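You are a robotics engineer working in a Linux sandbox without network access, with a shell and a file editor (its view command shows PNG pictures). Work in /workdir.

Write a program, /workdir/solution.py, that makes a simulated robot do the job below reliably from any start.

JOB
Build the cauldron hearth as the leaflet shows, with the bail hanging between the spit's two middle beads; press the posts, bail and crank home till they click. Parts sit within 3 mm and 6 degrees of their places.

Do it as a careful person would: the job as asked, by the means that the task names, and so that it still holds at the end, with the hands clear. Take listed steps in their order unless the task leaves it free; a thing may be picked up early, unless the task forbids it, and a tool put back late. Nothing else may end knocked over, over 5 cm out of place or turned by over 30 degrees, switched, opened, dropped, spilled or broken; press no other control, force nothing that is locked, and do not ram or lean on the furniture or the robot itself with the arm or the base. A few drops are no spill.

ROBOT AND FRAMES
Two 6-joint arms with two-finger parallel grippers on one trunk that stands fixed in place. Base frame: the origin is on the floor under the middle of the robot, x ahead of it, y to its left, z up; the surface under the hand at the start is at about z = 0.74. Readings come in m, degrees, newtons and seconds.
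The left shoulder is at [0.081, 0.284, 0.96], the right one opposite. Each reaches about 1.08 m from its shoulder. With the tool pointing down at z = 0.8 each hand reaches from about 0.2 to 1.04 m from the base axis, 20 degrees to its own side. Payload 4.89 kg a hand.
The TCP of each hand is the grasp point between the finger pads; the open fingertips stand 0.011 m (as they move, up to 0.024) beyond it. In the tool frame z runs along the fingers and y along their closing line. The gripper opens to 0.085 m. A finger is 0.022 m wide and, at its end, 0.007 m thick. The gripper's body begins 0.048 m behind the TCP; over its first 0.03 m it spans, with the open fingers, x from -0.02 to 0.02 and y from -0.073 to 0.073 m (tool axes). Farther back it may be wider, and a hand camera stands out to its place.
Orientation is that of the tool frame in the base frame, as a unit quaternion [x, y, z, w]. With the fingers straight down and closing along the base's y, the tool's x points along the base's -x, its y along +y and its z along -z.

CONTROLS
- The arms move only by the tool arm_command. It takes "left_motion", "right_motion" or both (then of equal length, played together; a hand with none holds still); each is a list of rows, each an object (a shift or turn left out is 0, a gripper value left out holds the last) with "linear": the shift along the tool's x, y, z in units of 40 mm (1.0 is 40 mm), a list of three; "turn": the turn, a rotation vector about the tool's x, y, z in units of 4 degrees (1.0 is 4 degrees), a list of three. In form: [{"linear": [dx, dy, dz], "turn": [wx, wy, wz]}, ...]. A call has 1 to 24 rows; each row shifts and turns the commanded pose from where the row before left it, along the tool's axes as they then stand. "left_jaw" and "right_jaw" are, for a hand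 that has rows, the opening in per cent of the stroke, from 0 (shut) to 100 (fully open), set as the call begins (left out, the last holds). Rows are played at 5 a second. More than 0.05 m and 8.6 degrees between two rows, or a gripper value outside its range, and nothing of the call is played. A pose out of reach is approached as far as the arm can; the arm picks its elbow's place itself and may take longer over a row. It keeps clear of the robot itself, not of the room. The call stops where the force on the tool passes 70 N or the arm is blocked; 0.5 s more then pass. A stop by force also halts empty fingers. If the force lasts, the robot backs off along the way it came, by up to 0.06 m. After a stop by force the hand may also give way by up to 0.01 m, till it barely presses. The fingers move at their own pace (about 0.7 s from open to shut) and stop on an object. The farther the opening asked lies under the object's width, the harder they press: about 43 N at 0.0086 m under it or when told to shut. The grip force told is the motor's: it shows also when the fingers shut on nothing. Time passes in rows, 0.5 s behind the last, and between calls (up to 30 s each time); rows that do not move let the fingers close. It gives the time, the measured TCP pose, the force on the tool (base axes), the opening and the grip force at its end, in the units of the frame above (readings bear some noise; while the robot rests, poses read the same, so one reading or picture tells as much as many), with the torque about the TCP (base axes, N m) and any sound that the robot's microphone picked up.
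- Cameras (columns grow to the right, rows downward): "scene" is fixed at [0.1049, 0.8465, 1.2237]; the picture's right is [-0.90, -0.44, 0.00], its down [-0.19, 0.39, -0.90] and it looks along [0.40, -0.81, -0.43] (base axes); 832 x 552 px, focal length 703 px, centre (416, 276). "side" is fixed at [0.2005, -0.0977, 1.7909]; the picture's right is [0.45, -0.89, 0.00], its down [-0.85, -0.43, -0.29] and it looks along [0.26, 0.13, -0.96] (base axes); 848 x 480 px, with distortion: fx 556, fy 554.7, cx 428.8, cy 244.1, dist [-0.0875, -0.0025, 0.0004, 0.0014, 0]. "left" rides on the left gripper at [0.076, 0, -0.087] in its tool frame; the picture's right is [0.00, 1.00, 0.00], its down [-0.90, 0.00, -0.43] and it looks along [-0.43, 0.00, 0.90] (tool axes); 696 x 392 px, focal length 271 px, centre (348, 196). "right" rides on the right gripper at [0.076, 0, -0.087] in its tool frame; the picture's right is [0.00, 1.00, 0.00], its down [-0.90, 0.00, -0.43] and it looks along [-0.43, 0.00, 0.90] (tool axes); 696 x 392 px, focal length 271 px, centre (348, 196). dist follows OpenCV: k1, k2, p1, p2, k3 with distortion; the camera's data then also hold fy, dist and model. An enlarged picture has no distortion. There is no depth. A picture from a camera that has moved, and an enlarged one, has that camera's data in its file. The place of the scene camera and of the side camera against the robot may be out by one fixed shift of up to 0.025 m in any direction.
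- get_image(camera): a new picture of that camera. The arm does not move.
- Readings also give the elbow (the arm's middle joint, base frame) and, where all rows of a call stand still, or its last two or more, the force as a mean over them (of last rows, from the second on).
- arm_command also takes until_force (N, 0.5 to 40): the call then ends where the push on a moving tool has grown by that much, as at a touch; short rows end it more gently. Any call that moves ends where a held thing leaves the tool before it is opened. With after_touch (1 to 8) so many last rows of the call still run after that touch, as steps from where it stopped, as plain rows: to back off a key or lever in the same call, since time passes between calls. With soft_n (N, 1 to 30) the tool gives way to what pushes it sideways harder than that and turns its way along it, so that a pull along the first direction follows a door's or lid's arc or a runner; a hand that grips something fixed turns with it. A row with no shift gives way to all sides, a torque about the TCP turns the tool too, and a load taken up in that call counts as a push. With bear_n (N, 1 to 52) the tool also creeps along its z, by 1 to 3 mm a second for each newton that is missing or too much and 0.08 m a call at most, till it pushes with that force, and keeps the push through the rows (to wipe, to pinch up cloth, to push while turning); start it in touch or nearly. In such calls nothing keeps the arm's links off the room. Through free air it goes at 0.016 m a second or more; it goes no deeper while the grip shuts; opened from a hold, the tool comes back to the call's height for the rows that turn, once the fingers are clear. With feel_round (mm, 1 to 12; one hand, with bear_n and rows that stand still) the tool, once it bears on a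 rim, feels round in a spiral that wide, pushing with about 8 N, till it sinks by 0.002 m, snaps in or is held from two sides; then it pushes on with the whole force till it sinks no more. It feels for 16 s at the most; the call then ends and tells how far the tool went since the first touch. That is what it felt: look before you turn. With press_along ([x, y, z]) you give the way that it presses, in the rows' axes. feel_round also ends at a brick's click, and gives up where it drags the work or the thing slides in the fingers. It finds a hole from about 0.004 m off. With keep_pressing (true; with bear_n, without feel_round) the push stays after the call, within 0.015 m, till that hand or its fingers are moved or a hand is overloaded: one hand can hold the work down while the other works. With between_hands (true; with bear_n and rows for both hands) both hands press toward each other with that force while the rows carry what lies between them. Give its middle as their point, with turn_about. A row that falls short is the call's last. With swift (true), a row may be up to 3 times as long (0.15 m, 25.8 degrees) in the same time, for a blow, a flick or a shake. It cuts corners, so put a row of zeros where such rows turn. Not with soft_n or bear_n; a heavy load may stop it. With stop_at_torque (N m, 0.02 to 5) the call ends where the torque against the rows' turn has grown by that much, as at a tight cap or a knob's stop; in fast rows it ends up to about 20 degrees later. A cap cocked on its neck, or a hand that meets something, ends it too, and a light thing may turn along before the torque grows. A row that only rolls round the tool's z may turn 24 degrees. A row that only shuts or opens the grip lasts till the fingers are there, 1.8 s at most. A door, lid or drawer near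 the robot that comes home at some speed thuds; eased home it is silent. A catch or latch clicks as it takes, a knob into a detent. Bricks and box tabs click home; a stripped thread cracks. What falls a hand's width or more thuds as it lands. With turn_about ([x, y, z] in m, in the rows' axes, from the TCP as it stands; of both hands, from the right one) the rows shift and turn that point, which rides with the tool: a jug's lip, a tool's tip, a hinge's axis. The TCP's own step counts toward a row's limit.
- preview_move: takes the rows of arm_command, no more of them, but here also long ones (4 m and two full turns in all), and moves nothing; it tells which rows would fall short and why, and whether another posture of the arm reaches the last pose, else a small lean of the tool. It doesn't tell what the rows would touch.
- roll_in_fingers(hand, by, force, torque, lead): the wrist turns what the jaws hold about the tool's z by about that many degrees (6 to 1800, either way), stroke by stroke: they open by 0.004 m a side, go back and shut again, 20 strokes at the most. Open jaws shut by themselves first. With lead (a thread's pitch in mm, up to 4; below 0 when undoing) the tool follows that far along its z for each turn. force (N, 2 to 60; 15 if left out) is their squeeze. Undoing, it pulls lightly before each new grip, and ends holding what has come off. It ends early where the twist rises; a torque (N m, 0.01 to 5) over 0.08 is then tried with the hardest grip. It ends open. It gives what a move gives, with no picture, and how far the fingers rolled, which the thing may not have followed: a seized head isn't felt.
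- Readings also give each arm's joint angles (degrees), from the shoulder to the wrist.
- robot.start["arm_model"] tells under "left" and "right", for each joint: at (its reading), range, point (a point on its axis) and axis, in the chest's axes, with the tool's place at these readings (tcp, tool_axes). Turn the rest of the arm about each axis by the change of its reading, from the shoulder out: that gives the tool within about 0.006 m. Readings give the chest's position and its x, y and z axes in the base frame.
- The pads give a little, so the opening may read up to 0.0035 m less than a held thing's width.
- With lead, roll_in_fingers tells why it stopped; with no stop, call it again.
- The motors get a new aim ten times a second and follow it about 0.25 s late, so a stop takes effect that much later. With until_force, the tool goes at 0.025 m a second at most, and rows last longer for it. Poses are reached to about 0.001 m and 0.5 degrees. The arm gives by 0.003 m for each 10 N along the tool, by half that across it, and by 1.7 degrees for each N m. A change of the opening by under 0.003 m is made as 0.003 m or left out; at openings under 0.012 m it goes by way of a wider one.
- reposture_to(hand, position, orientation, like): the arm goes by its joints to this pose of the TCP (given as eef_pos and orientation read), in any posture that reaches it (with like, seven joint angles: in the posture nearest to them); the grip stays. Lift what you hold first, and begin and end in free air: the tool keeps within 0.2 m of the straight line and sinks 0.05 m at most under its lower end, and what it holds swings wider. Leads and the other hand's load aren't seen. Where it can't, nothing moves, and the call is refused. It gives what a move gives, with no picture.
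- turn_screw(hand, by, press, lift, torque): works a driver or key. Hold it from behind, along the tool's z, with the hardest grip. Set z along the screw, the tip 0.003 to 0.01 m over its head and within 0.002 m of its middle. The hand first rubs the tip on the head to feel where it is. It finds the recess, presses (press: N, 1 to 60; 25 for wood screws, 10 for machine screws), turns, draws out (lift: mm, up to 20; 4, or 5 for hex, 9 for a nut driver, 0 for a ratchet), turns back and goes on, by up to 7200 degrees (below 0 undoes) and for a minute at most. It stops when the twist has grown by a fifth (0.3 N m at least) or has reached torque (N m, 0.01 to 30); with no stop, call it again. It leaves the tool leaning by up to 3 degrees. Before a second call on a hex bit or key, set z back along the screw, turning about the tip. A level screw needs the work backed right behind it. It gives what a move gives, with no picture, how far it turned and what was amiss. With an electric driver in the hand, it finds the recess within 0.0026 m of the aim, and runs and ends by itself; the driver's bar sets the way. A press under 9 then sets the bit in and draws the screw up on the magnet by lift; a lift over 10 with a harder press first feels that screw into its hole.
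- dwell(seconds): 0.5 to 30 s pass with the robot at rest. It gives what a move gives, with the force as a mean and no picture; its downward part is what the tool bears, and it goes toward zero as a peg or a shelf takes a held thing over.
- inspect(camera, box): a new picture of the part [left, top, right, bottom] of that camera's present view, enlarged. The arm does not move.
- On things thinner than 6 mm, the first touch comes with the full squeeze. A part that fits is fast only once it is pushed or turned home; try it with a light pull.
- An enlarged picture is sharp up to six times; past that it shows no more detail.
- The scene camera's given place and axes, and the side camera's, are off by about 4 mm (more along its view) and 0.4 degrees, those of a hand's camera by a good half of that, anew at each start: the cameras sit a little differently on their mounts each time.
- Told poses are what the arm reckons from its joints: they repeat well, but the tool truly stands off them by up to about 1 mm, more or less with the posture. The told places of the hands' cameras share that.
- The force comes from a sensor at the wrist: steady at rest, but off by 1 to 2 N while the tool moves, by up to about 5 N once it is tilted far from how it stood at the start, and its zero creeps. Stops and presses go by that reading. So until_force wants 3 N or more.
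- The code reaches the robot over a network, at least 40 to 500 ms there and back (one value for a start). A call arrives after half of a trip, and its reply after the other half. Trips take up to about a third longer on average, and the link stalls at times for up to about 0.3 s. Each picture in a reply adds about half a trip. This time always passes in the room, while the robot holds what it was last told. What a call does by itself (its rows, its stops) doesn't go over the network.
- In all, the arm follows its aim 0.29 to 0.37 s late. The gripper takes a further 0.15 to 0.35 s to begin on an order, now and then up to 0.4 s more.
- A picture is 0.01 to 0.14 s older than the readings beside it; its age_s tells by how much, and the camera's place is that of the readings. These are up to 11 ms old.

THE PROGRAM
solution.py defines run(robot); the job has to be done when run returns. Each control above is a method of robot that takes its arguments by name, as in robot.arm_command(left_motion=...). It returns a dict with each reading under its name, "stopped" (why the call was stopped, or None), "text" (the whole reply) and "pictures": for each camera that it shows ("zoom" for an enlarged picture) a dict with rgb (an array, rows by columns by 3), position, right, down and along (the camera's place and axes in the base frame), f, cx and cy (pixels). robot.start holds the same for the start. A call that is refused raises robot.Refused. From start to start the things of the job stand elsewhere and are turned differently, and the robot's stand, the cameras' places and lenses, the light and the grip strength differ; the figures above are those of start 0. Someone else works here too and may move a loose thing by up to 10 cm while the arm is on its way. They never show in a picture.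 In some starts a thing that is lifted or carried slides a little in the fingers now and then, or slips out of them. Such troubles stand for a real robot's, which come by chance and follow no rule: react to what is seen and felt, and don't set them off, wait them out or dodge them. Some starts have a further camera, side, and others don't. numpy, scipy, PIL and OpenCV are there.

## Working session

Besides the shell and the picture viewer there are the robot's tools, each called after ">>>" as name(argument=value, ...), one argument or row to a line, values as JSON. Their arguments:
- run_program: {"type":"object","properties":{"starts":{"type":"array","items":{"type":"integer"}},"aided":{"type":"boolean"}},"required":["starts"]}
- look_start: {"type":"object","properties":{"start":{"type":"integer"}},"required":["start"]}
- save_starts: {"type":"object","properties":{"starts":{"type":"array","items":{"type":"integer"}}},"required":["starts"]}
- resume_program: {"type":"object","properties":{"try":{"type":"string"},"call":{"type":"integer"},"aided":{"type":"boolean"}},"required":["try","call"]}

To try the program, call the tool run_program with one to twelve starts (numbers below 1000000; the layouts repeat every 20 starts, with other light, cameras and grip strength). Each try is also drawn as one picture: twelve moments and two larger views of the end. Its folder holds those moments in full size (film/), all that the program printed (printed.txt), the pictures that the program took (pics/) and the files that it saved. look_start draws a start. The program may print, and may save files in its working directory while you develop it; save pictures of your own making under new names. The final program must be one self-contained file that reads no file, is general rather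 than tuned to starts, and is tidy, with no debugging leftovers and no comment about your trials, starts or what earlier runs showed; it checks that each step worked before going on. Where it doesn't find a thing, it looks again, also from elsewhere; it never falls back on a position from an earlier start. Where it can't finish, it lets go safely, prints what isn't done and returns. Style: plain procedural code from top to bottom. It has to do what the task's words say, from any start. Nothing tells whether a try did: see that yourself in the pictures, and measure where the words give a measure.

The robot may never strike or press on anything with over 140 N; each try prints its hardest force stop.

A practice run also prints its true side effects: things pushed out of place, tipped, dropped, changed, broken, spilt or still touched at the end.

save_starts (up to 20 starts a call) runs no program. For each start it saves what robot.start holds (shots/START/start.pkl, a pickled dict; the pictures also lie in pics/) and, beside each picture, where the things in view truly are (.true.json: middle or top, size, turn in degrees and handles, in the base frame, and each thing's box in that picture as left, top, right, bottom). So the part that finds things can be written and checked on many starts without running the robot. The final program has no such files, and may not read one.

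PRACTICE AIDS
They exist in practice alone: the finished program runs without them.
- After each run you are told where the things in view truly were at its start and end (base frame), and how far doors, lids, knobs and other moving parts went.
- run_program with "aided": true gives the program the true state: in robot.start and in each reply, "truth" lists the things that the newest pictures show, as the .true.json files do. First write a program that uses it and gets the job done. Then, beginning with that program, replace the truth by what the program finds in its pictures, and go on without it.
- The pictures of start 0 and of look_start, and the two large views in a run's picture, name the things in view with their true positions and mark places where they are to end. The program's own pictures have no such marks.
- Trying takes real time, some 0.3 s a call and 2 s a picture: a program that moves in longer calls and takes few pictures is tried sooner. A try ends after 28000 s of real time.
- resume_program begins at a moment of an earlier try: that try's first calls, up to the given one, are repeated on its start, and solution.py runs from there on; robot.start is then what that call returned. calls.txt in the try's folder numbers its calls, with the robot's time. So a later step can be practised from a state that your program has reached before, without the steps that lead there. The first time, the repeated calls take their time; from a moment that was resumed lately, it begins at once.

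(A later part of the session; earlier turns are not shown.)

```bash
cd /workdir/dev; cat src/85_spit*; cat src/40_fit*
```

```text
# ---------------------------------------------------------------- the spit and what goes on it

AXLE = frame([0, 0, 0.13165], -Y, Z)
TIP, BUTT, EYE = 108 * MM, -84 * MM, 73.5 * MM
# In mm: where along a hub it is gripped, its width, how far the fingers reach past its axis, and its length.
HUBS = {'big gear': (14.5, 10.8, 8, 10), 'little gear': (14.5, 10.4, 8, 10), 'crank': (11, 14, 5, 14)}


def named(name):
    return next(thing for thing in THINGS if thing['name'] == name)


def stand():
    """The base with its posts."""
    return [ROOM['base']] + [thing for thing in THINGS if thing['name'] == 'post']


def crossing(spit, cauldron):
    """Where along the spit it passes through the bail, or None if it doesn't."""
    T = inv(cauldron['pose']) @ spit['pose']
    z = -T[1, 3] / (T[1, 2] or 1e-9)
    x, _, height = apply(T, [0, 0, z])
    return z if BUTT < z < TIP and abs(x) < 0.032 and 0.03 < height < min(0.1, 0.097 - abs(x)) else None


def way_off(hand):
    """The poses by which a load comes free: straight up, or out of the bail for a spit that has fallen in it."""
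    spit, grip = named('spit'), hand['grip']
    cauldron = named('full cauldron') if hand['load'] is spit else None
    z = crossing(spit, cauldron) if cauldron and not cauldron['on'] else None
    for swing in () if z is None else (0, 20, -20, 40, -40):
        end = BUTT - 0.025 if inv(grip)[2, 3] > z else TIP + 0.025
        along = turn(Z, swing)[:3, :3] @ (spit['pose'][:3, 2] * [1, 1, 0])
        level = frame(apply(cauldron['pose'], [0, 0, EYE]), along, spit['pose'][:3, 0])
        inside, outside = (level @ shift(0, 0, -s) @ inv(grip) for s in (z, end))
        poses, around = between(inside, outside, 0.008), obstacles([spit, cauldron])
        if reachable(hand, poses) and all(min(clearance(T, hand_boxes(hand['width'], 0), around)) > 2 * MM for T in poses):
            height = apply(inv(cauldron['pose']) @ spit['pose'], [0, 0, z])[2]
            over_rim = shift(max(0, 0.053 - height) * cauldron['pose'][:3, 2]) @ hand['aim']
            return line(hand, over_rim, 0.005) + between(over_rim, inside, 0.005, 3) + poses
    return line(hand, at(0, 0, 35) @ hand['aim'], 0.008)


def threading(hand, grip, pose):
    """The spit's pose in the frame of a cauldron at this pose, once the hand has put it through the bail. None if it can't."""
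    boxes, around = hand_boxes(3.3 * MM, 0), obstacles([named('spit'), named('full cauldron')])
    load, ways = apply(grip, KINDS['spit']['cloud']), []
    for side in (1, -1):
        goal = frame([0, 0, EYE], side * Y, Z)
        tools = [pose @ goal @ at(0, 0, z) @ inv(grip) for z in range(0, 106, 15)]
        if min(min(clearance(T, boxes, around, load)) for T in tools) > (3.5 if hand['load'] else 5) * MM:
            joints = [joints_for(hand, T, spare=3 if hand['load'] else 6) for T in tools]
            if all(j is not None for j in joints):
                ways.append((abs(joints[0][5] - hand['joints'][5]), side, goal))
    return min(ways)[2] if ways else None


def make_room(cauldron, grips):
    """Of these hands, each with its grip on the spit, gives one that can thread it. Moves the cauldron if none can."""
    for hand, grip in grips:
        if angle(cauldron['pose'][:3, 2], Z) < 5 and threading(hand, grip, cauldron['pose']) is not None:
            return hand
    for hand, grip in grips:
        places = [P for P in free_places(cauldron, Z, 0) if threading(hand, grip, P) is not None]
        if places:
            put_down(take(cauldron, places, [free for free in HANDS.values() if not free['load']]), places)
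            return hand
    raise Trouble('there is no room to put the spit through the bail')


def hook(hand, cauldron):
    """Puts the held spit through the bail and lifts the cauldron with it."""
    hosts = [cauldron]
    make_room(cauldron, [(hand, hand['grip'])])
    park(other(hand))
    goal = threading(hand, hand['grip'], cauldron['pose'])
    if goal is None:
        raise Trouble('the cauldron does not stand handy for the spit')
    travel(hand, at(0, 0, 35) @ cauldron['pose'] @ goal @ inv(hand['grip']))
    T = measure(hand, hosts, cloud_of(cauldron)) @ goal
    outside = T @ at(0, 0, 100) @ inv(hand['grip'])
    travel(hand, outside)
    try:
        carry(hand, line(hand, T @ inv(hand['grip']), 0.008))
        T = measure(hand, hosts, cloud_of(cauldron)) @ goal @ inv(hand['grip'])
        settle(hand, T)
        carry(hand, line(hand, at(0, 0, 15.6) @ T, 0.002))
        cauldron['on'] = hand['load']
        carry(hand, line(hand, at(0, 0, 22) @ T, 0.002))
        seen = measure(hand, hosts, cloud_of(cauldron))
        if abs((inv(hand['pose'] @ hand['grip']) @ seen @ at(0, 0, 93))[2, 3]) > 3.5 * MM:
            raise Trouble('the bail does not hang between the middle beads')
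    except Trouble:
        sweep(hand, line(hand, raised(hand['aim'], outside[2, 3]), 0.003))
        sweep(hand, line(hand, outside, 0.008))
        move_thing(cauldron, laid(cauldron['kind'], cauldron['pose']))
        cauldron['on'] = None
        raise
    carry(hand, line(hand, at(0, 0, 40) @ T, 0.003))


def hang(spit, cauldron):
    """Lays the spit in the forks with the cauldron on it, and sees that both sit right."""
    base, hands = ROOM['base'], list(HANDS.values())
    goals, idle = [base['pose'] @ AXLE], not any(hand['load'] for hand in hands)
    THINGS[:] = beside(THINGS, *family(cauldron)[1:])
    cauldron.update(name='full cauldron', kind=KINDS['full cauldron'])
    threaded = crossing(spit, cauldron) is not None
    if idle and threaded and cauldron['pose'][2, 3] > base['pose'][2, 3] + 0.035:
        cauldron['on'] = spit
    if idle and not threaded:
        plans = sorted(filter(None, (plan_grip(spit, goals, [hand]) for hand in hands)), key=lambda plan: plan['cost'])
        hands = [make_room(cauldron, [(plan['hand'], inv(plan['tool'])) for plan in plans])] if plans else hands
    hand = take(spit, goals, hands)
    if not cauldron['on']:
        hook(hand, cauldron)
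    T = line_up(hand, stand(), AXLE, 0.016 * Z)
    touch(hand, at(0, 0, 0.5) @ T, 3, MM)
    log('down', tw(T, hand['pose']), DEV['text'])
    let_go(hand, base, base['pose'] @ AXLE, 0.045 * Z)
    hanging = [base['pose'] @ at(0, 0, 42.5) @ spin for spin in alike('full cauldron')]
    move_thing(cauldron, min(hanging, key=lambda P: length(twist_between(P, cauldron['pose']))))
    for thing in (cauldron, spit):
        error = misplacement(hand, thing, stand())
        if error is None or length(error[:3]) > 3 * MM or thing is cauldron and length(error[3:]) > np.radians(6):
            spit['on'] = cauldron['on'] = None
            raise Trouble(f'the {thing["name"]} is not in its place')


def push_along(hand, thing, distance, click):
    """Pushes a part so far along the spit or till it clicks, while the other hand holds the spit just behind a bead.

    Gives how far the hand went.
    """
    holder, spit = other(hand), named('spit')['pose']
    out = spit[:3, 2]
    T = shift(-distance * out) @ hand['pose']
    behind = frame(apply(spit, [0, 0, -0.027]), 0.84 * out - Z, -out) @ shift(0, 0, 7 * MM - fingertip(3 * MM))
    travel(holder, at(0, 0, 40) @ behind, loosened(0))
    if not touch(holder, behind, 6, 4 * MM):
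        set_jaw(holder, 0)
    if not 1.8 * MM < holder['width'] < 8 * MM:
        raise Trouble('the spit cannot be held')
    move_both(hand, hand['aim'], holder['aim'])
    start, stay, rest = hand['pose'], holder['pose'], hand['force']
    way = -out * np.sign(distance)
    STATE['clicked'] = False
    for _ in range(40):
        error, drift = (T - hand['pose'])[:3, 3], (stay - holder['pose'])[:3, 3]
        gap, force = (error - drift) @ way, (rest - hand['force']) @ way
        log('  push', round(gap / MM, 1), np.round((error - (error @ out) * out) / MM, 1), np.round(drift / MM, 1), round(force, 1), STATE['clicked'])
        if gap < 0.4 * MM or force > 52 or click and STATE['clicked']:
            break
        step = 0.6 * (error - (error @ out) * out) + min(gap, 2 * MM) * way
        move_both(hand, shift(step) @ hand['aim'], shift(0.6 * drift) @ holder['aim'])
    move_both(hand, shift((hand['pose'] - hand['aim'])[:3, 3]) @ hand['aim'], stay)
    thing['home'] = STATE['clicked'] or force > 52
    set_jaw(holder, loosened(0))
    sweep(holder, line(holder, at(0, 0, 40) @ holder['aim']))
    park(holder)
    return abs(short_of(hand, start, out))


def start_on(hand, thing, goal, click):
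    """Brings a part to the tip of the spit, threads it and pushes it on."""
    base, spit = ROOM['base'], named('spit')
    hosts = stand() + [spit] + [part for part in THINGS if part['on'] is spit and part['name'] in HUBS]
    axle, out, way = inv(base['pose']) @ spit['pose'], spit['pose'][:3, 2], TIP - goal[2, 3]
    goals = [axle @ goal @ turn(Z, a) for a in (range(-45, 46, 15) if click else range(0, 360, 15))]
    take(thing, [base['pose'] @ goal for goal in goals], [hand])
    goal = goals[choose(hand, [base['pose'] @ goal for goal in goals])]
    T = line_up(hand, hosts, goal, (way + 2 * MM) * out)
    outside = hand['aim']
    carry(hand, line(hand, shift((way - 6 * MM) * out) @ T, MM))
    thing.update(on=spit, home=False)
    short = (inv(measure(hand, hosts, round_about(thing['pose'])) @ goal) @ hand['pose'] @ hand['grip'])[2, 3]
    log('threaded', round((way - short) / MM, 1))
    if short > way - 3 * MM or push_along(hand, thing, short + 4 * MM * click, click) < 1.5 * MM:
        sweep(hand, line(hand, shift(0.01 * out) @ outside, 2 * MM))
        thing['on'] = None
        raise Trouble(f'the {thing["name"]} does not go onto the spit')
    let_go(hand, spit, base['pose'] @ goal, 0.04 * (-hand['aim'][:3, 2] if click else out))


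def grip_hub(hand, thing):
    """Grips a part that is on the spit by its hub: a gear from above, the crank along its arm."""
    (along, width, depth, _), pose = np.multiply(HUBS[thing['name']], MM), thing['pose']
    ways = [(pose @ turn(Z, a))[:3, 0] for a in (0, 20, -20)] if thing['name'] == 'crank' else [-Z]
    tools = [frame(apply(pose, [0, 0, along]), way, side * pose[:3, 2]) @ shift(0, 0, depth - fingertip(width))
             for way in ways for side in (1, -1)]
    k = best_of(hand, [(T, -0.045 * T[:3, 2]) for T in tools], hand_boxes(width, 8 * MM), obstacles([thing, named('spit')]))[1]
    if k is None:
        raise Trouble(f'the hub of the {thing["name"]} is out of reach')
    travel(hand, tools[k] @ at(0, 0, -45), width + 8 * MM)
    if not touch(hand, tools[k], 5, 4 * MM):
        set_jaw(hand, 0)
    log('hub', hand['width'], hand['force'])
    if abs(hand['width'] - width) > 2 * MM:
        raise Trouble(f'the hub of the {thing["name"]} cannot be gripped')
    hand.update(load=thing, grip=inv(tools[k]) @ pose, gripping=hand['width'], origin=(thing['kind'], pose))


def push_from_behind(hand, thing, short, click):
    """Sets the fingers astride the spit behind a part's hub, and pushes it on with their sides."""
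    pose, width = thing['pose'], 6 * MM
    place = apply(pose, [0, 0, HUBS[thing['name']][3] * MM + 14 * MM]) + (fingertip(width) - 5 * MM) * Z
    tools = [frame(place, -Z, side * pose[:3, 2]) for side in (1, -1)]
    k = best_of(hand, [(T, 0.045 * Z) for T in tools], hand_boxes(width, 0), obstacles([thing, named('spit')]))[1]
    if k is None:
        raise Trouble(f'the hub of the {thing["name"]} is out of reach')
    travel(hand, at(0, 0, 45) @ tools[k], width)
    if touch(hand, tools[k], 4, 3 * MM):
        raise Trouble(f'the fingers do not come behind the {thing["name"]}')
    push_along(hand, thing, short + 3 * MM + 7 * MM * click, click)
    sweep(hand, line(hand, tools[k]) + between(tools[k], at(0, 0, 45) @ tools[k]))


def look_down(hand):
    """Goes above the spit's long end and finds the base, and how far the spit has shifted along the forks."""
    base, spit = ROOM['base'], named('spit')
    travel(hand, at(0, 0, 65) @ base['pose'] @ shift(apply(AXLE, [0, 0, 0.085])) @ DOWN, 0.07)
    move_thing(spit, base['pose'] @ AXLE)
    error = misplacement(hand, spit, stand())
    if error is None or length(error[:3]) > 4 * MM:
        raise Trouble('the spit does not lie in the forks')
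    move_thing(spit, spit['pose'] @ shift(0, 0, error[:3] @ spit['pose'][:3, 2]))


def slide_on(name, seat, click=False):
    """Pushes a part onto the spit, to so many mm from its middle. One that clicks is the crank: its arm is to hang down."""
    hand, spit, thing = HANDS['right'], named('spit'), named(name)
    goal = at(0, 0, seat) @ turn(Z, 180)
    if not thing['on']:
        start_on(hand, thing, goal, click)
    changes = [turn(Z, a) for a in range(20, 360, 20)] if click else [at(0, 0, z) for z in (-5, 5, 10, 15, 20, 25)]
    for _ in range(6):
        look_down(hand)
        error = misplacement(hand, thing, [spit], changes)
        if error is None:
            thing['on'] = None
            raise Trouble(f'the {name} is not on the spit')
        seen = inv(spit['pose'] @ goal) @ nudged(thing['pose'], error)
        short, roll = seen[2, 3], heading(seen[:3, 0]) * click
        thing['pose'] = spit['pose'] @ goal @ shift(0, 0, short) @ turn(Z, roll)
        home = thing['home'] and short < 2.5 * MM if click else -2.5 * MM < short < 1.3 * MM
        log('ON SPIT', name, round(short / MM, 1), round(roll, 1), home)
        if home and abs(roll) < 3:
            return
        if not home and (short > 0 or click) and abs(roll) < 60:
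            push_from_behind(hand, thing, short, click)
            continue
        grip_hub(hand, thing)
        if not home and not click:
            push_along(hand, thing, short, click)
        sweep(hand, [spit['pose'] @ turn(Z, -a) @ inv(spit['pose']) @ hand['aim']
                     for a in np.linspace(0, roll, int(abs(roll) / 4) + 2)])
        let_go(hand, spit, spit['pose'] @ goal, -0.04 * hand['aim'][:3, 2])
    raise Trouble(f'the {name} does not come to its place on the spit')

# ---------------------------------------------------------------- fitting shapes to pictures

def as_view(picture, camera):
    told = shift(picture['position'])
    axes = np.column_stack([picture['right'], picture['down'], picture['along']])
    told[:3, :3] = Rotation.from_matrix(axes).as_matrix()
    lab = cv2.cvtColor(picture['rgb'].astype(np.float32) / 255, cv2.COLOR_RGB2Lab)
    return dict(pose=told @ camera['correction'], told=told, camera=camera, f=picture['f'], rgb=picture['rgb'],
                centre=np.array([picture['cx'], picture['cy']]) - 0.5,
                lab=cv2.GaussianBlur(lab, (0, 0), 0.8) * np.float32([1, 1.5, 1.5]), screens=[])


def project(view, points):
    """Pixels and depths of points of the base frame."""
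    c = apply(inv(view['pose']), points)
    return c[..., :2] / np.maximum(c[..., 2:], 1e-3) * view['f'] + view['centre'], c[..., 2]


def rays(view, pixels):
    flat = (np.asarray(pixels, float) - view['centre']) / view['f']
    return np.concatenate([flat, np.ones_like(flat[..., :1])], -1) @ view['pose'][:3, :3].T


def on_level(view, pixels, z):
    d, eye = rays(view, pixels), view['pose'][:3, 3]
    return eye + d * (z - eye[2]) / d[..., 2:]


def in_picture(view, pixels, margin=3):
    size = np.array(view['rgb'].shape[1::-1])
    return ((pixels > margin) & (pixels < size - 1 - margin)).all(-1)


def sample(image, pixels):
    pixels = pixels.astype(np.float32)
    return cv2.remap(image, pixels[..., 0], pixels[..., 1], cv2.INTER_LINEAR, borderMode=cv2.BORDER_REPLICATE)


def facing(form, T, view):
    eye = apply(inv(T), view['pose'][:3, 3])
    return ((eye - form['points'][form['faces'][:, 0]]) * form['normals']).sum(1) > 0


def hidden(view, points, solids):
    """Which points lie behind one of the solids, given as (shape, pose)."""
    pixels, depth = project(view, points)
    out = np.zeros(len(points), bool)
    for form, T in solids:
        uv, z = project(view, apply(T, form['points']))
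        faces = form['faces'][facing(form, T, view) & (z[form['faces']] > 0.01).all(1)]
        corners = uv[faces]
        low, high = corners.min(1), corners.max(1)
        i, j = np.nonzero((pixels[:, :1] >= low[:, 0]) & (pixels[:, :1] <= high[:, 0])
                          & (pixels[:, 1:] >= low[:, 1]) & (pixels[:, 1:] <= high[:, 1]))
        a, b, c = corners[j].transpose(1, 0, 2)
        shares = np.c_[side_of(b, c, pixels[i]), side_of(c, a, pixels[i]), side_of(a, b, pixels[i])]
        shares /= np.minimum(shares.sum(1, keepdims=True), -1e-12)
        nearness = (shares / z[faces[j]]).sum(1)
        out[i[(shares > 0).all(1) & (nearness * (depth[i] - 0.4 * MM) > 1)]] = True
    return out


def outline(view, form, T, others=(), count=260):
    """Points on the visible edges of a shape: its frame's coordinates and each edge's normal in the picture."""
    front = facing(form, T, view)[form['beside']]
    shown = (front[:, 0] != front[:, 1]) | (form['sharp'] & front.any(1))
    edges = np.r_[form['edges'][shown], form['lines']]
    ends, depth = project(view, apply(T, edges))
    step = ends[:, 1] - ends[:, 0]
    span = np.linalg.norm(step, axis=1) * (depth > 0.02).all(1)
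    total = np.cumsum(span)
    marks = np.arange(0.5, min(total[-1] / 2.5, 20 * count)) * max(2.5, total[-1] / (20 * count))
    k = np.minimum(np.searchsorted(total, marks), len(span) - 1)
    points = edges[k, 1] + (edges[k, 0] - edges[k, 1]) * ((total[k] - marks) / np.maximum(span[k], 1e-9))[:, None]
    keep = np.flatnonzero(in_picture(view, project(view, apply(T, points))[0]))
    keep = keep[::len(keep) // (2 * count) + 1]
    keep = keep[~hidden(view, apply(T, points[keep]), [(form, T)] + list(others) + view['screens'])]
    return points[keep], unit(step[k[keep]] @ [[0, 1], [-1, 0]])


def edge_strength(view, pixels, normals, reach):
    """How sharply the colour changes along each normal, out to reach pixels on both sides."""
    gap = max(0.7, reach / 30)
    offsets = np.arange(-np.ceil(reach / gap) - 2, np.ceil(reach / gap) + 3) * gap
    lines = pixels[:, None] + normals[:, None] * offsets[:, None]
    along = (normals @ [[0, 1], [-1, 0]])[:, None]
    colour = sum(sample(view['lab'], lines + along * s) for s in (-3, -1.5, 0, 1.5, 3)) / 5
    sideways = (sample(view['lab'], lines + along * 1.5) - sample(view['lab'], lines - along * 1.5)) / 3
    across = np.linalg.norm(colour[:, 2:] - colour[:, :-2], axis=2) / (2 * gap)
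    strength = across - 0.5 * np.linalg.norm(sideways[:, 1:-1], axis=2)
    return offsets[1:-1], np.maximum(strength, 0) * in_picture(view, lines[:, 1:-1], 1), across


def edges_near(view, pixels, normals, reach):
    """The four clearest edges along each normal: their offsets in pixels and their clearness from 0 to 1."""
    offsets, strength, across = edge_strength(view, pixels, normals, reach)
    before, here, after = across[:, :-2], across[:, 1:-1], across[:, 2:]
    peaks = np.where((here > before) & (here >= after), strength[:, 1:-1], 0)
    exact = offsets[1:-1] + (offsets[1] - offsets[0]) * (after - before) / np.maximum(
        2 * (2 * here - before - after), 1e-6)
    best = np.argsort(-peaks, axis=1)[:, :4]
    peaks = np.take_along_axis(peaks, best, 1)
    return np.take_along_axis(exact, best, 1) * (peaks > 0), peaks ** 2 / (peaks ** 2 + 1.2 ** 2)


def body(form, T, slack_mm, slack_degrees, axes=None, only_in=None):
    """A shape to be fitted, with how far it may be off along and about the axes of a pose, or else the base frame's."""
    axes = shift(T[:3, 3]) if axes is None else axes
    slack = np.r_[np.ones(3) * slack_mm * MM, np.radians(np.ones(3) * slack_degrees)]
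    carry = np.eye(6)
    carry[:3, 3:] = np.cross(np.eye(3), axes[:3, 3] - T[:3, 3]).T
    carry = np.kron(np.eye(2), axes[:3, :3].T) @ carry / slack[:, None]
    return dict(form=form, pose=T, guess=T, trust=carry.T @ carry, only_in=only_in)


def matches(view, item, others, reach):
    """Edges near a body's outline (offsets in m), and how a shift or turn of the body changes the offsets."""
    local, normals = outline(view, item['form'], item['pose'], others)
    if len(local) < 8:
        return None
    points = apply(item['pose'], local)
    pixels, depth = project(view, points)
    pixel, (rough, beyond) = np.median(depth) / view['f'], item['form']['rough']
    offsets, clearness = edges_near(view, pixels, normals, max(3.0, reach / pixel, 2.5 * rough / pixel))
    push = np.c_[normals, -(normals * (pixels - view['centre'])).sum(1) / view['f']] @ view['pose'][:3, :3].T
    return dict(points=points, push=push, offsets=offsets * (depth / view['f'])[:, None], clearness=clearness,
                blur=np.maximum(pixel, rough * (np.hypot(local[:, :1], local[:, 1:2]) > beyond)))


def lever(match, origin):
    return np.c_[match['push'], np.cross(match['points'] - origin, match['push'])]


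def fit(views, bodies, reach=3 * MM, cameras=()):
    """Moves the bodies till their outlines lie on the pictures' edges, and scores each by the share that does.

    cameras: (views, slack in mm, slack in degrees) for views whose common camera may be off too.
    """
    cameras = [(group, body(None, np.eye(4), mm, degrees)) for group, mm, degrees in cameras]
    unknowns = list(bodies) + [error for _, error in cameras]
    size = 6 * len(unknowns)
    reaches = [reach * 0.6 ** k for k in range(12) if reach * 0.6 ** k > 0.5 * MM] + [0.5 * MM, 0.4 * MM]
    for reach in reaches:
        found = []
        for view in views:
            present = [b for b in bodies if b['only_in'] is None or b['only_in'] is view]
            for item in present:
                n = [b is item for b in bodies].index(True)
                match = matches(view, item, [(b['form'], b['pose']) for b in present if b is not item], reach)
                if match is None:
                    continue
                J = np.zeros((len(match['points']), size))
                J[:, 6 * n:6 * n + 6] = lever(match, item['pose'][:3, 3])
                for k, (group, _) in enumerate(cameras, len(bodies)):
                    if any(view is member for member in group):
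                        J[:, 6 * k:6 * k + 6] = -lever(match, view['pose'][:3, 3]) @ np.kron(
                            np.eye(2), view['pose'][:3, :3])
                found.append((item, match, J))
        step = np.zeros(size)
        for width in reach * np.array([0.6, 0.5, 0.4, 0.35]):
            H, g = np.zeros((size, size)), np.zeros(size)
            for n, item in enumerate(unknowns):
                H[6 * n:6 * n + 6, 6 * n:6 * n + 6] = item['trust']
                g[6 * n:6 * n + 6] = item['trust'] @ twist_between(item['pose'], item['guess'])
            for _, match, J in found:
                spread = np.maximum(width, 0.7 * match['blur'])
                odds = match['clearness'] * np.exp(-0.5 * ((match['offsets'] - (J @ step)[:, None]) / spread) ** 2)
                odds *= min(1.0, 60 / len(J)) / (odds.sum(1, keepdims=True) + 0.15) / spread ** 2
                H += J.T @ (J * odds.sum(1)[:, None])
                g += J.T @ (odds * match['offsets']).sum(1)
            step = np.linalg.solve(H, g)
        for n, item in enumerate(unknowns):
            item['pose'] = nudged(item['pose'], step[6 * n:6 * n + 6])
            item['doubt'] = np.sqrt(np.diag(np.linalg.inv(H))[6 * n:6 * n + 6])
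        for k, (group, _) in enumerate(cameras, len(bodies)):
            for view in group:
                view['pose'] = view['pose'] @ nudged(np.eye(4), step[6 * k:6 * k + 6])
    for item in bodies:
        hits = [(m['clearness'] * (abs(m['offsets'] - (J @ step)[:, None]) < np.maximum(0.3 * MM, m['blur']))).max(1)
                for owner, m, J in found if owner is item]
        item['scores'] = [float(h.mean()) for h in hits]
        item['score'] = float(np.concatenate(hits).mean()) if hits else 0.0
```

```bash
cd /workdir/dev; cat src/50_arm*; cat devlog.py; cat ck.py; cat t17.py
```

```text
# ---------------------------------------------------------------- the arms and the cameras

DOWN = frame([0, 0, 0], -Z, -X)
MOUNT = frame([0.0758, 0, -0.0874], [-0.43, 0, 0.9028], Y)
STROKE = 0.085
JOINTS = [0, 1, 3, 4, 5, 6]
STATE = {}
HANDS = {}
CAMERAS = {}


class Trouble(Exception):
    """A step went wrong; the text says how."""


class Moved(Trouble):
    """What a part was to go on has been moved."""


def connect(robot):
    STATE['robot'] = robot
    chest = np.array(robot.start['chest position'])
    for name, side in (('left', 1), ('right', -1)):
        model = robot.start['arm_model'][name]
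        axes = np.array(model['tool_axes'])
        HANDS[name] = dict(name=name, side=side, zero=np.array(model['at'])[JOINTS], load=None, sag=0.0, barred=[],
                           limits=np.array(model['range'])[JOINTS], pivots=np.array(model['point'])[JOINTS] + chest,
                           axes=unit(np.array(model['axis'])[JOINTS]),
                           zero_pose=frame(model['tcp'] + chest, axes[2], axes[0]))
    for name in ('left', 'right', 'scene'):
        CAMERAS[name] = dict(correction=np.eye(4))
        CAMERAS[name]['first'] = as_view(robot.start['pictures'][name], CAMERAS[name])
    take_readings(robot.start)
    for hand in HANDS.values():
        hand.update(aim=hand['pose'], readings=0)


def other(hand):
    return HANDS['left' if hand['name'] == 'right' else 'right']


def take_readings(reply):
    for name, hand in HANDS.items():
        hand['pose'] = shift(reply[name + '_eef_pos'])
        hand['pose'][:3, :3] = Rotation.from_quat(reply[name + '_orientation']).as_matrix()
        hand['joints'] = np.array(reply[name + '_joint angles'])[JOINTS]
        hand['force'] = np.array(reply.get(name + '_mean force') or reply[name + '_wrist_force'])
        hand['width'], hand['squeeze'] = reply[name + '_gripper_width'], reply[name + '_gripper_force']
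    STATE['clicked'] = STATE.get('clicked') or any(word in str(reply.get('heard')) for word in ('snap', 'click'))


def forward(hand, joints):
    """The tool's pose at these joint angles, with a point on each joint's axis and those axes."""
    T, pivots, axes = np.eye(4), [], []
    turns = Rotation.from_rotvec(hand['axes'] * np.radians(joints - hand['zero'])[:, None]).as_matrix()
    for R, pivot, axis in zip(turns, hand['pivots'], hand['axes']):
        pivots.append(apply(T, pivot))
        axes.append(T[:3, :3] @ axis)
        link = shift(pivot - R @ pivot)
        link[:3, :3] = R
        T = T @ link
    return T @ hand['zero_pose'], np.array(pivots), np.array(axes)


def room_by_stand(hand, T, wrist):
    """How much room is left between the robot's own stand and the hand at T, with its wrist."""
    shoulder, back = hand['pivots'][0], apply(T, [0, 0, -0.08])
    over = np.linalg.norm(np.maximum((np.array([back, wrist]) - shoulder - [0.04, 0, -0.16]) * [1, 0, 1], 0), axis=1)
    return min(*(over - [0.11, 0.065]), length((back - shoulder)[:2]) - 0.16)


def joints_for(hand, T, near=(0, 15, 110, 125, 90, 0), spare=6):
    """The joint angles that reach T with the elbow up, or None unless they have so many degrees to spare."""
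    if spare and any(length(twist_between(T, P) * [1, 1, 1, 0.1, 0.1, 0.1]) < 0.03 for P in hand['barred']):
        return None
    joints = np.array(near, float)
    weights = np.array([1, 1, 1, 0.25, 0.25, 0.25])
    for _ in range(30):
        now, pivots, axes = forward(hand, joints)
        error = twist_between(now, T)
        if length(error * weights) < 0.5 * MM:
            break
        spin = axes[5] @ error[3:]
        if abs(spin) > 0.3:
            joints[5] += np.degrees(spin)
            continue
        J = (np.c_[np.cross(axes, now[:3, 3] - pivots), axes] * weights).T
        step = np.degrees(np.linalg.solve(J.T @ J + 1e-5 * np.eye(6), J.T @ (error * weights)))
        joints += step * min(1, 20 / abs(step).max())
    else:
        return None
    joints[5] = (joints[5] + 180) % 360 - 180
    low = np.maximum(hand['limits'][:, 0], [-125, -65, 14, -66, 12, -180]) + spare
    high = np.minimum(hand['limits'][:, 1], [62, 95, 180, 265, 168, 180]) - spare
    fits = (joints > low).all() and (joints < high).all() and room_by_stand(hand, T, pivots[4]) > 3 * MM * spare
    return joints if fits else None


def between(A, B, step=0.04, degrees=8.0):
    """Evenly spaced poses from A (left out) to B."""
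    twist = twist_between(A, B)
    count = int(np.ceil(max(length(twist[:3]) / step, np.degrees(length(twist[3:])) / degrees, 0.5)))
    return [nudged(A, twist * (k + 1) / count) for k in range(count)]


def rows_to(hand, poses):
    steps = [twist_between(np.eye(4), inv(A) @ B) for A, B in zip([hand['aim']] + poses, poses)]
    return [dict(linear=(s[:3] / 0.04).tolist(), turn=(np.degrees(s[3:]) / 4).tolist()) for s in steps]


def play(hand, poses, opening=None, **options):
    """Sends the tool on through the poses, till a call is stopped. Gives why it was, or None."""
    if opening is not None:
        options[hand['name'] + '_jaw'] = float(np.clip(100 * opening / STROKE, 0, 100))
    rows = rows_to(hand, poses)
    for k in range(0, len(rows), 24):
        try:
            reply = STATE['robot'].arm_command(**{hand['name'] + '_motion': rows[k:k + 24]}, **options)
        except STATE['robot'].Refused as refusal:
            hand.update(aim=hand['pose'], readings=0)
            raise Trouble(f'a move was refused: {refusal}')
        take_readings(reply)
        if reply['stopped'] or 'bear_n' in options:
            hand.update(aim=hand['pose'], readings=0)
            return reply['stopped']
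    if length(twist_between(hand['aim'], poses[-1])) > 0.05:
        hand['readings'] = 0
    hand['aim'] = poses[-1]
    return None


def move_both(hand, T, U):
    """A short step of this hand to T and of the other one to U."""
    second = other(hand)
    stopped = play(hand, [T] * 3, **{second['name'] + '_motion': rows_to(second, [U] * 3)})
    second.update(aim=second['pose'] if stopped else U, readings=0)
    if stopped:
        raise Trouble(f'the hands were stopped: {stopped}')


def line(hand, T, step=0.015):
    return between(hand['aim'], T, step)


def set_jaw(hand, opening):
    play(hand, [hand['aim']], opening)


def sweep(hand, poses, opening=None):
    """A move through free air. The joints move in small steps, so the aim is taken as the mean of the readings."""
    stopped = play(hand, poses + poses[-1:] * 2, opening)
    if stopped:
        raise Trouble(f'the {hand["name"]} hand was stopped: {stopped}')
    hand['readings'] += 1
    error = twist_between(hand['aim'], hand['pose'])
    hand['aim'] = nudged(hand['aim'], error / (hand['readings'] if length(error[:3]) < MM else 1))


def settle(hand, T):
    """Brings the tool to T, which is near, and corrects what the arm falls short by."""
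    for _ in range(3):
        error = twist_between(hand['aim'], T)
        if length(error[:3]) < 0.15 * MM and length(error[3:]) < 0.003:
            return
        sweep(hand, line(hand, T))
    check_place(hand, T)


def check_place(hand, T):
    if length(twist_between(hand['pose'], T)[:3]) > 3 * MM:
        hand['barred'].append(T)
        raise Trouble(f'the {hand["name"]} hand does not get to its place')


def touch(hand, T, newtons=5, step=1.5 * MM):
    """Moves straight to T, gently. True if it met something on the way."""
    return bool(play(hand, line(hand, T, step), until_force=newtons))


def bear(hand, newtons, poses=None):
    """Pushes downward with this force, on the spot or while the tool goes through the poses."""
    play(hand, poses or [hand['aim']] * int(3 + newtons / 3), bear_n=newtons, press_along=(-hand['aim'][2, :3]).tolist())


def fingertip(width):
    """How far the fingertips stand beyond the TCP at this opening."""
    return np.sqrt(0.0571 ** 2 - (width / 2 - 0.0055) ** 2) - 0.0326


def fingers(width):
    """The shape of the two fingers in the tool's frame."""
    tip, inner = fingertip(width) / MM, width / 2 / MM
    corner = [(6.5 + 4.5 * np.cos(a), tip - 4.5 + 4.5 * np.sin(a)) for a in np.radians(np.arange(0, 91, 22.5))]
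    pad = plate(mirrored([(11, tip - 37.2)] + corner), inner, inner + 6.6)
    back = block((-9.3, 9.3), (tip - 46, tip - 6.7), (inner + 6.6, inner + 13))
    return shape([placed(piece, turn(Z, a) @ ON_EDGE) for piece in (pad, back) for a in (0, 180)])


def lens(name):
    """What a camera takes in as it stands now, without taking a picture."""
    camera = CAMERAS[name]
    told = HANDS[name]['pose'] @ MOUNT if name in HANDS else camera['first']['told']
    return dict(camera['first'], pose=told @ camera['correction'])


def enlarged(name, box):
    view = as_view(STATE['robot'].inspect(camera=name, box=[int(round(v)) for v in box])['pictures']['zoom'], CAMERAS[name])
    view['screens'] = [(fingers(hand['width']), hand['pose']) for hand in HANDS.values()]
    return view


def look(name, points, margin=8 * MM):
    """A picture from this camera, enlarged round the points."""
    camera = lens(name)
    size = np.array(camera['rgb'].shape[1::-1])
    pixels, depth = project(camera, np.reshape(points, (-1, 3)))
    low, high = np.clip(pixels.min(0), 0, size), np.clip(pixels.max(0), 0, size)
    half = size * np.clip(((high - low) / 2 + margin * camera['f'] / depth.mean()) / size, 1 / 12, 0.5).max()
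    middle = np.clip((low + high) / 2, half, size - half)
    return enlarged(name, [*(middle - half), *(middle + half)])

import pickle, time, traceback
np.set_printoptions(precision=3, suppress=True, linewidth=220)
DEV = dict(raw=True, n=0, t0=time.time(), file=None, time=0)
def log(*a):
    if DEV['file'] is None: DEV['file'] = open('log.txt', 'w')
    print(f'[{DEV["time"]:.0f}s c{DEV.get("calls", 0)}]', *a, file=DEV['file'], flush=True)
def text(reply):
    known = ('left_', 'right_', 'chest', 'time_s', 'left joints', 'right joints')
    return ' / '.join(l for l in reply['text'].split('\n') if not l.startswith(known)).replace("the force on the tool changed by as much as was asked; the commanded pose now lies on the row's line, as far along as the tool got", 'touch')
def keep(name, view, **extra):
    pickle.dump(dict(view, lab=None, camera=dict(cast=view['camera'].get('cast'), correction=view['camera']['correction']), **extra), open(name + '.pkl', 'wb'))
    return view
def snap(name, views, bodies):
    ims = []
    if not views: return
    for view in views:
        im = (255 * (view['rgb'][..., ::-1] / 255.) ** 0.75).astype(np.uint8).copy()
        for k, b in enumerate(bodies):
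            loc, _ = outline(view, b['form'], b['pose'], [(o['form'], o['pose']) for o in bodies if o is not b], count=300)
            for u, v in project(view, apply(b['pose'], loc))[0]:
                cv2.circle(im, (int(round(u)), int(round(v))), 1, [(255, 0, 0), (255, 0, 255), (0, 160, 0), (255, 255, 0)][k % 4], -1)
        if im.shape[0] != 392: im = cv2.resize(im, None, fx=392 / im.shape[0], fy=392 / im.shape[0], interpolation=cv2.INTER_AREA)
        ims.append(im)
    DEV['n'] += 1
    tag = f'{DEV["n"]:03d}_{name.replace(" ", "")}'
    cv2.imwrite(tag + '.jpg', np.hstack(ims), [cv2.IMWRITE_JPEG_QUALITY, 88])
    if DEV.get('raw'):
        pickle.dump(dict(views=[dict(v, lab=None, camera=dict(cast=v['camera'].get('cast'))) for v in views], poses=[b['pose'] for b in bodies],
                         hands={n: {k: h[k] for k in ('pose', 'width')} for n, h in HANDS.items()}), open(tag + '.pkl', 'wb'))
class Counted:
    def __init__(self, robot): self.r, self.start, self.Refused = robot, robot.start, robot.Refused
    def __getattr__(self, name):
        def call(**kw):
            reply = getattr(self.r, name)(**kw)
            DEV['text'] = text(reply) if name == 'arm_command' else ''
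            DEV['grip'] = (reply.get('left_gripper_force'), reply.get('right_gripper_force'))
            DEV['calls'] = DEV.get('calls', 0) + 1; DEV['time'] = reply.get('time_s', DEV['time'])
            if reply.get('stopped') and 'changed by as much' not in reply['stopped']: log('   STOP', text(reply))
            elif name == 'arm_command' and ('heard' in reply['text'] or 'sound' in reply['text'] or 'click' in reply['text'] or 'thud' in reply['text']): log('   SOUND', text(reply), [k for k in reply if not k.startswith(('left', 'right', 'chest'))])
            return reply
        return call
def tw(A, B): return np.round(twist_between(A, B) * np.array([1e3] * 3 + [57.3] * 3), 1)
def checkpoint(tag):
    cams = {n: dict(c, first=dict(c['first'], camera=None, lab=None, rgb=c['first']['rgb'].shape)) for n, c in CAMERAS.items()}
    room = dict(ROOM, holders=[np.float32(h) for h in ROOM['holders']])
    with open(f'state_{tag}.pkl', 'wb') as f:
        p = pickle.Pickler(f); p.persistent_id = lambda o: next((n for n, e in all_kinds().items() if e is o), None) if type(o) is dict else None
        p.dump(dict(calls=DEV.get('calls', 0), ROOM=room, THINGS=THINGS, HANDS=HANDS, CAMERAS=cams, clicked=STATE.get('clicked')))
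    log('CHECKPOINT', tag)
def restore(blob, robot):
    import base64, zlib
    import io
    u = pickle.Unpickler(io.BytesIO(zlib.decompress(base64.b64decode(blob)))); u.persistent_load = lambda n: all_kinds()[n]
    s = u.load(); STATE['clicked'] = s['clicked']
    STATE['robot'] = robot
    ROOM.update(s['ROOM']); THINGS.extend(s['THINGS']); HANDS.update(s['HANDS']); CAMERAS.update(s['CAMERAS'])
    for c in CAMERAS.values(): c['first'].update(rgb=np.zeros(c['first']['rgb'], np.uint8), camera=c)
    DEV['calls'] = s['calls']
def all_kinds(): return dict(KINDS, **{n + '_bare': e['bare'] for n, e in KINDS.items() if 'bare' in e})
import sys, zlib, base64; sys.path.insert(0,'/workdir/dev')
from util import *
def boot(g, run, tag):
    load_src(g); exec(open('/workdir/dev/devlog.py').read(), g)
    g['log'] = lambda *a: print(*a); g['snap'] = lambda *a: None
    g['restore'](base64.b64encode(zlib.compress(open(f'/workdir/runs/{run}/state_{tag}.pkl','rb').read())), None)
def scans(g, run, upto, n):
    fs=sorted(glob.glob(f'/workdir/runs/{run}/pics/*_zoom.json'), key=lambda f:int(os.path.basename(f).split('_')[0])); out=[]
    for f in fs[::-1]:
        if int(os.path.basename(f).split('_')[0])>upto: continue
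        p=json.load(open(f))
        if p['position'][2]>1.15 and p['position'][0]>0.2 and p['f']<520:
            p['rgb']=cv2.imread(f[:-4]+'png')[...,::-1].copy(); out.append(g['as_view'](p,g['CAMERAS']['left' if p['position'][1]>0 else 'right']))
            if len(out)==n: break
    return out[::-1]
def show(g, views, items, path='/tmp/a.png', size=130, zoom=3):
    rows=[]
    for entry,T in items:
        ims=[]; c=g['apply'](T,entry['middle'])
        for v in (g['best_views'](c,views)*4)[:4]:
            u=g['project'](v,c)[0]; M=np.array([[zoom,0,size*zoom/2-zoom*u[0]+(zoom-1)/2*0],[0,zoom,size*zoom/2-zoom*u[1]]],float)
            im=cv2.warpAffine(v['rgb'][...,::-1].copy(),M,(int(size*zoom),int(size*zoom)),flags=cv2.INTER_CUBIC)
            for a,b in g['project'](v,g['apply'](T,g['outline'](v,entry['form'],T,count=60)[0]))[0]@M[:,:2].T+M[:,2]: cv2.circle(im,(int(a),int(b)),1,(255,0,0),-1)
            ims.append(im)
        rows.append(np.hstack(ims))
    cv2.imwrite(path,np.vstack(rows))
import sys,time; sys.path.insert(0,'/workdir/dev')
from ck import *
boot(globals(),'031_start47','s17')
def gap(width):
    tip=fingertip(width)/MM
    return shape([block((-11,11),(-width/2/MM-1,width/2/MM+1),(tip-62,tip-1))])
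def load(f):
    d=pickle.load(open(f,'rb'))
    for v in d['views']:
        lab=cv2.cvtColor(v['rgb'].astype(np.float32)/255,cv2.COLOR_RGB2Lab); v['lab']=cv2.GaussianBlur(lab,(0,0),0.8)*np.float32([1,1.5,1.5])
    return d
if __name__=='__main__':
 for name in ('broom','post','headstone','spit','bail'):
  e=KINDS[name].get('bare',KINDS[name]); out=[]
  for f in sorted(glob.glob(f'/workdir/runs/03[01]_start*/*measure_{name}.pkl'))[::1 if name=='broom' else 3]+(glob.glob('/workdir/runs/031_start32/05[56]_measure_post.pkl') if name=='post' else []):
    if '031_start31' in f: continue
    d=load(f); h=min(d['hands'].values(),key=lambda h:length(h['pose'][:3,3]-apply(d['poses'][0],e['middle'])))
    pads=h['pose']@shift(0,0,fingertip(h['width'])-6*MM); r=[]
    for scr in ([],[(gap(h['width']),h['pose'])]):
        form=dict(e['form'],rough=np.array([0.45,4])*MM) if scr and name=='broom' else e['form']
        b=body(form,d['poses'][0],[2,.4,2],[2,6,3],pads); fit([dict(v,screens=v['screens']+scr) for v in d['views']],[b],2*MM); r.append(b)
    out.append([max(r[0]['scores'],default=0),max(r[1]['scores'],default=0),length((r[0]['pose']-r[1]['pose'])[:3,3])/MM,angle(r[0]['pose'][:3,2],r[1]['pose'][:3,2])])
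  out=np.array(out); o=out[out[:,0].argsort()]
  print(name,len(out),'median',np.median(out,0),'max',out.max(0)); print(o[:5].T.round(2), 'lowest new',np.sort(out[:,1])[:5])
```

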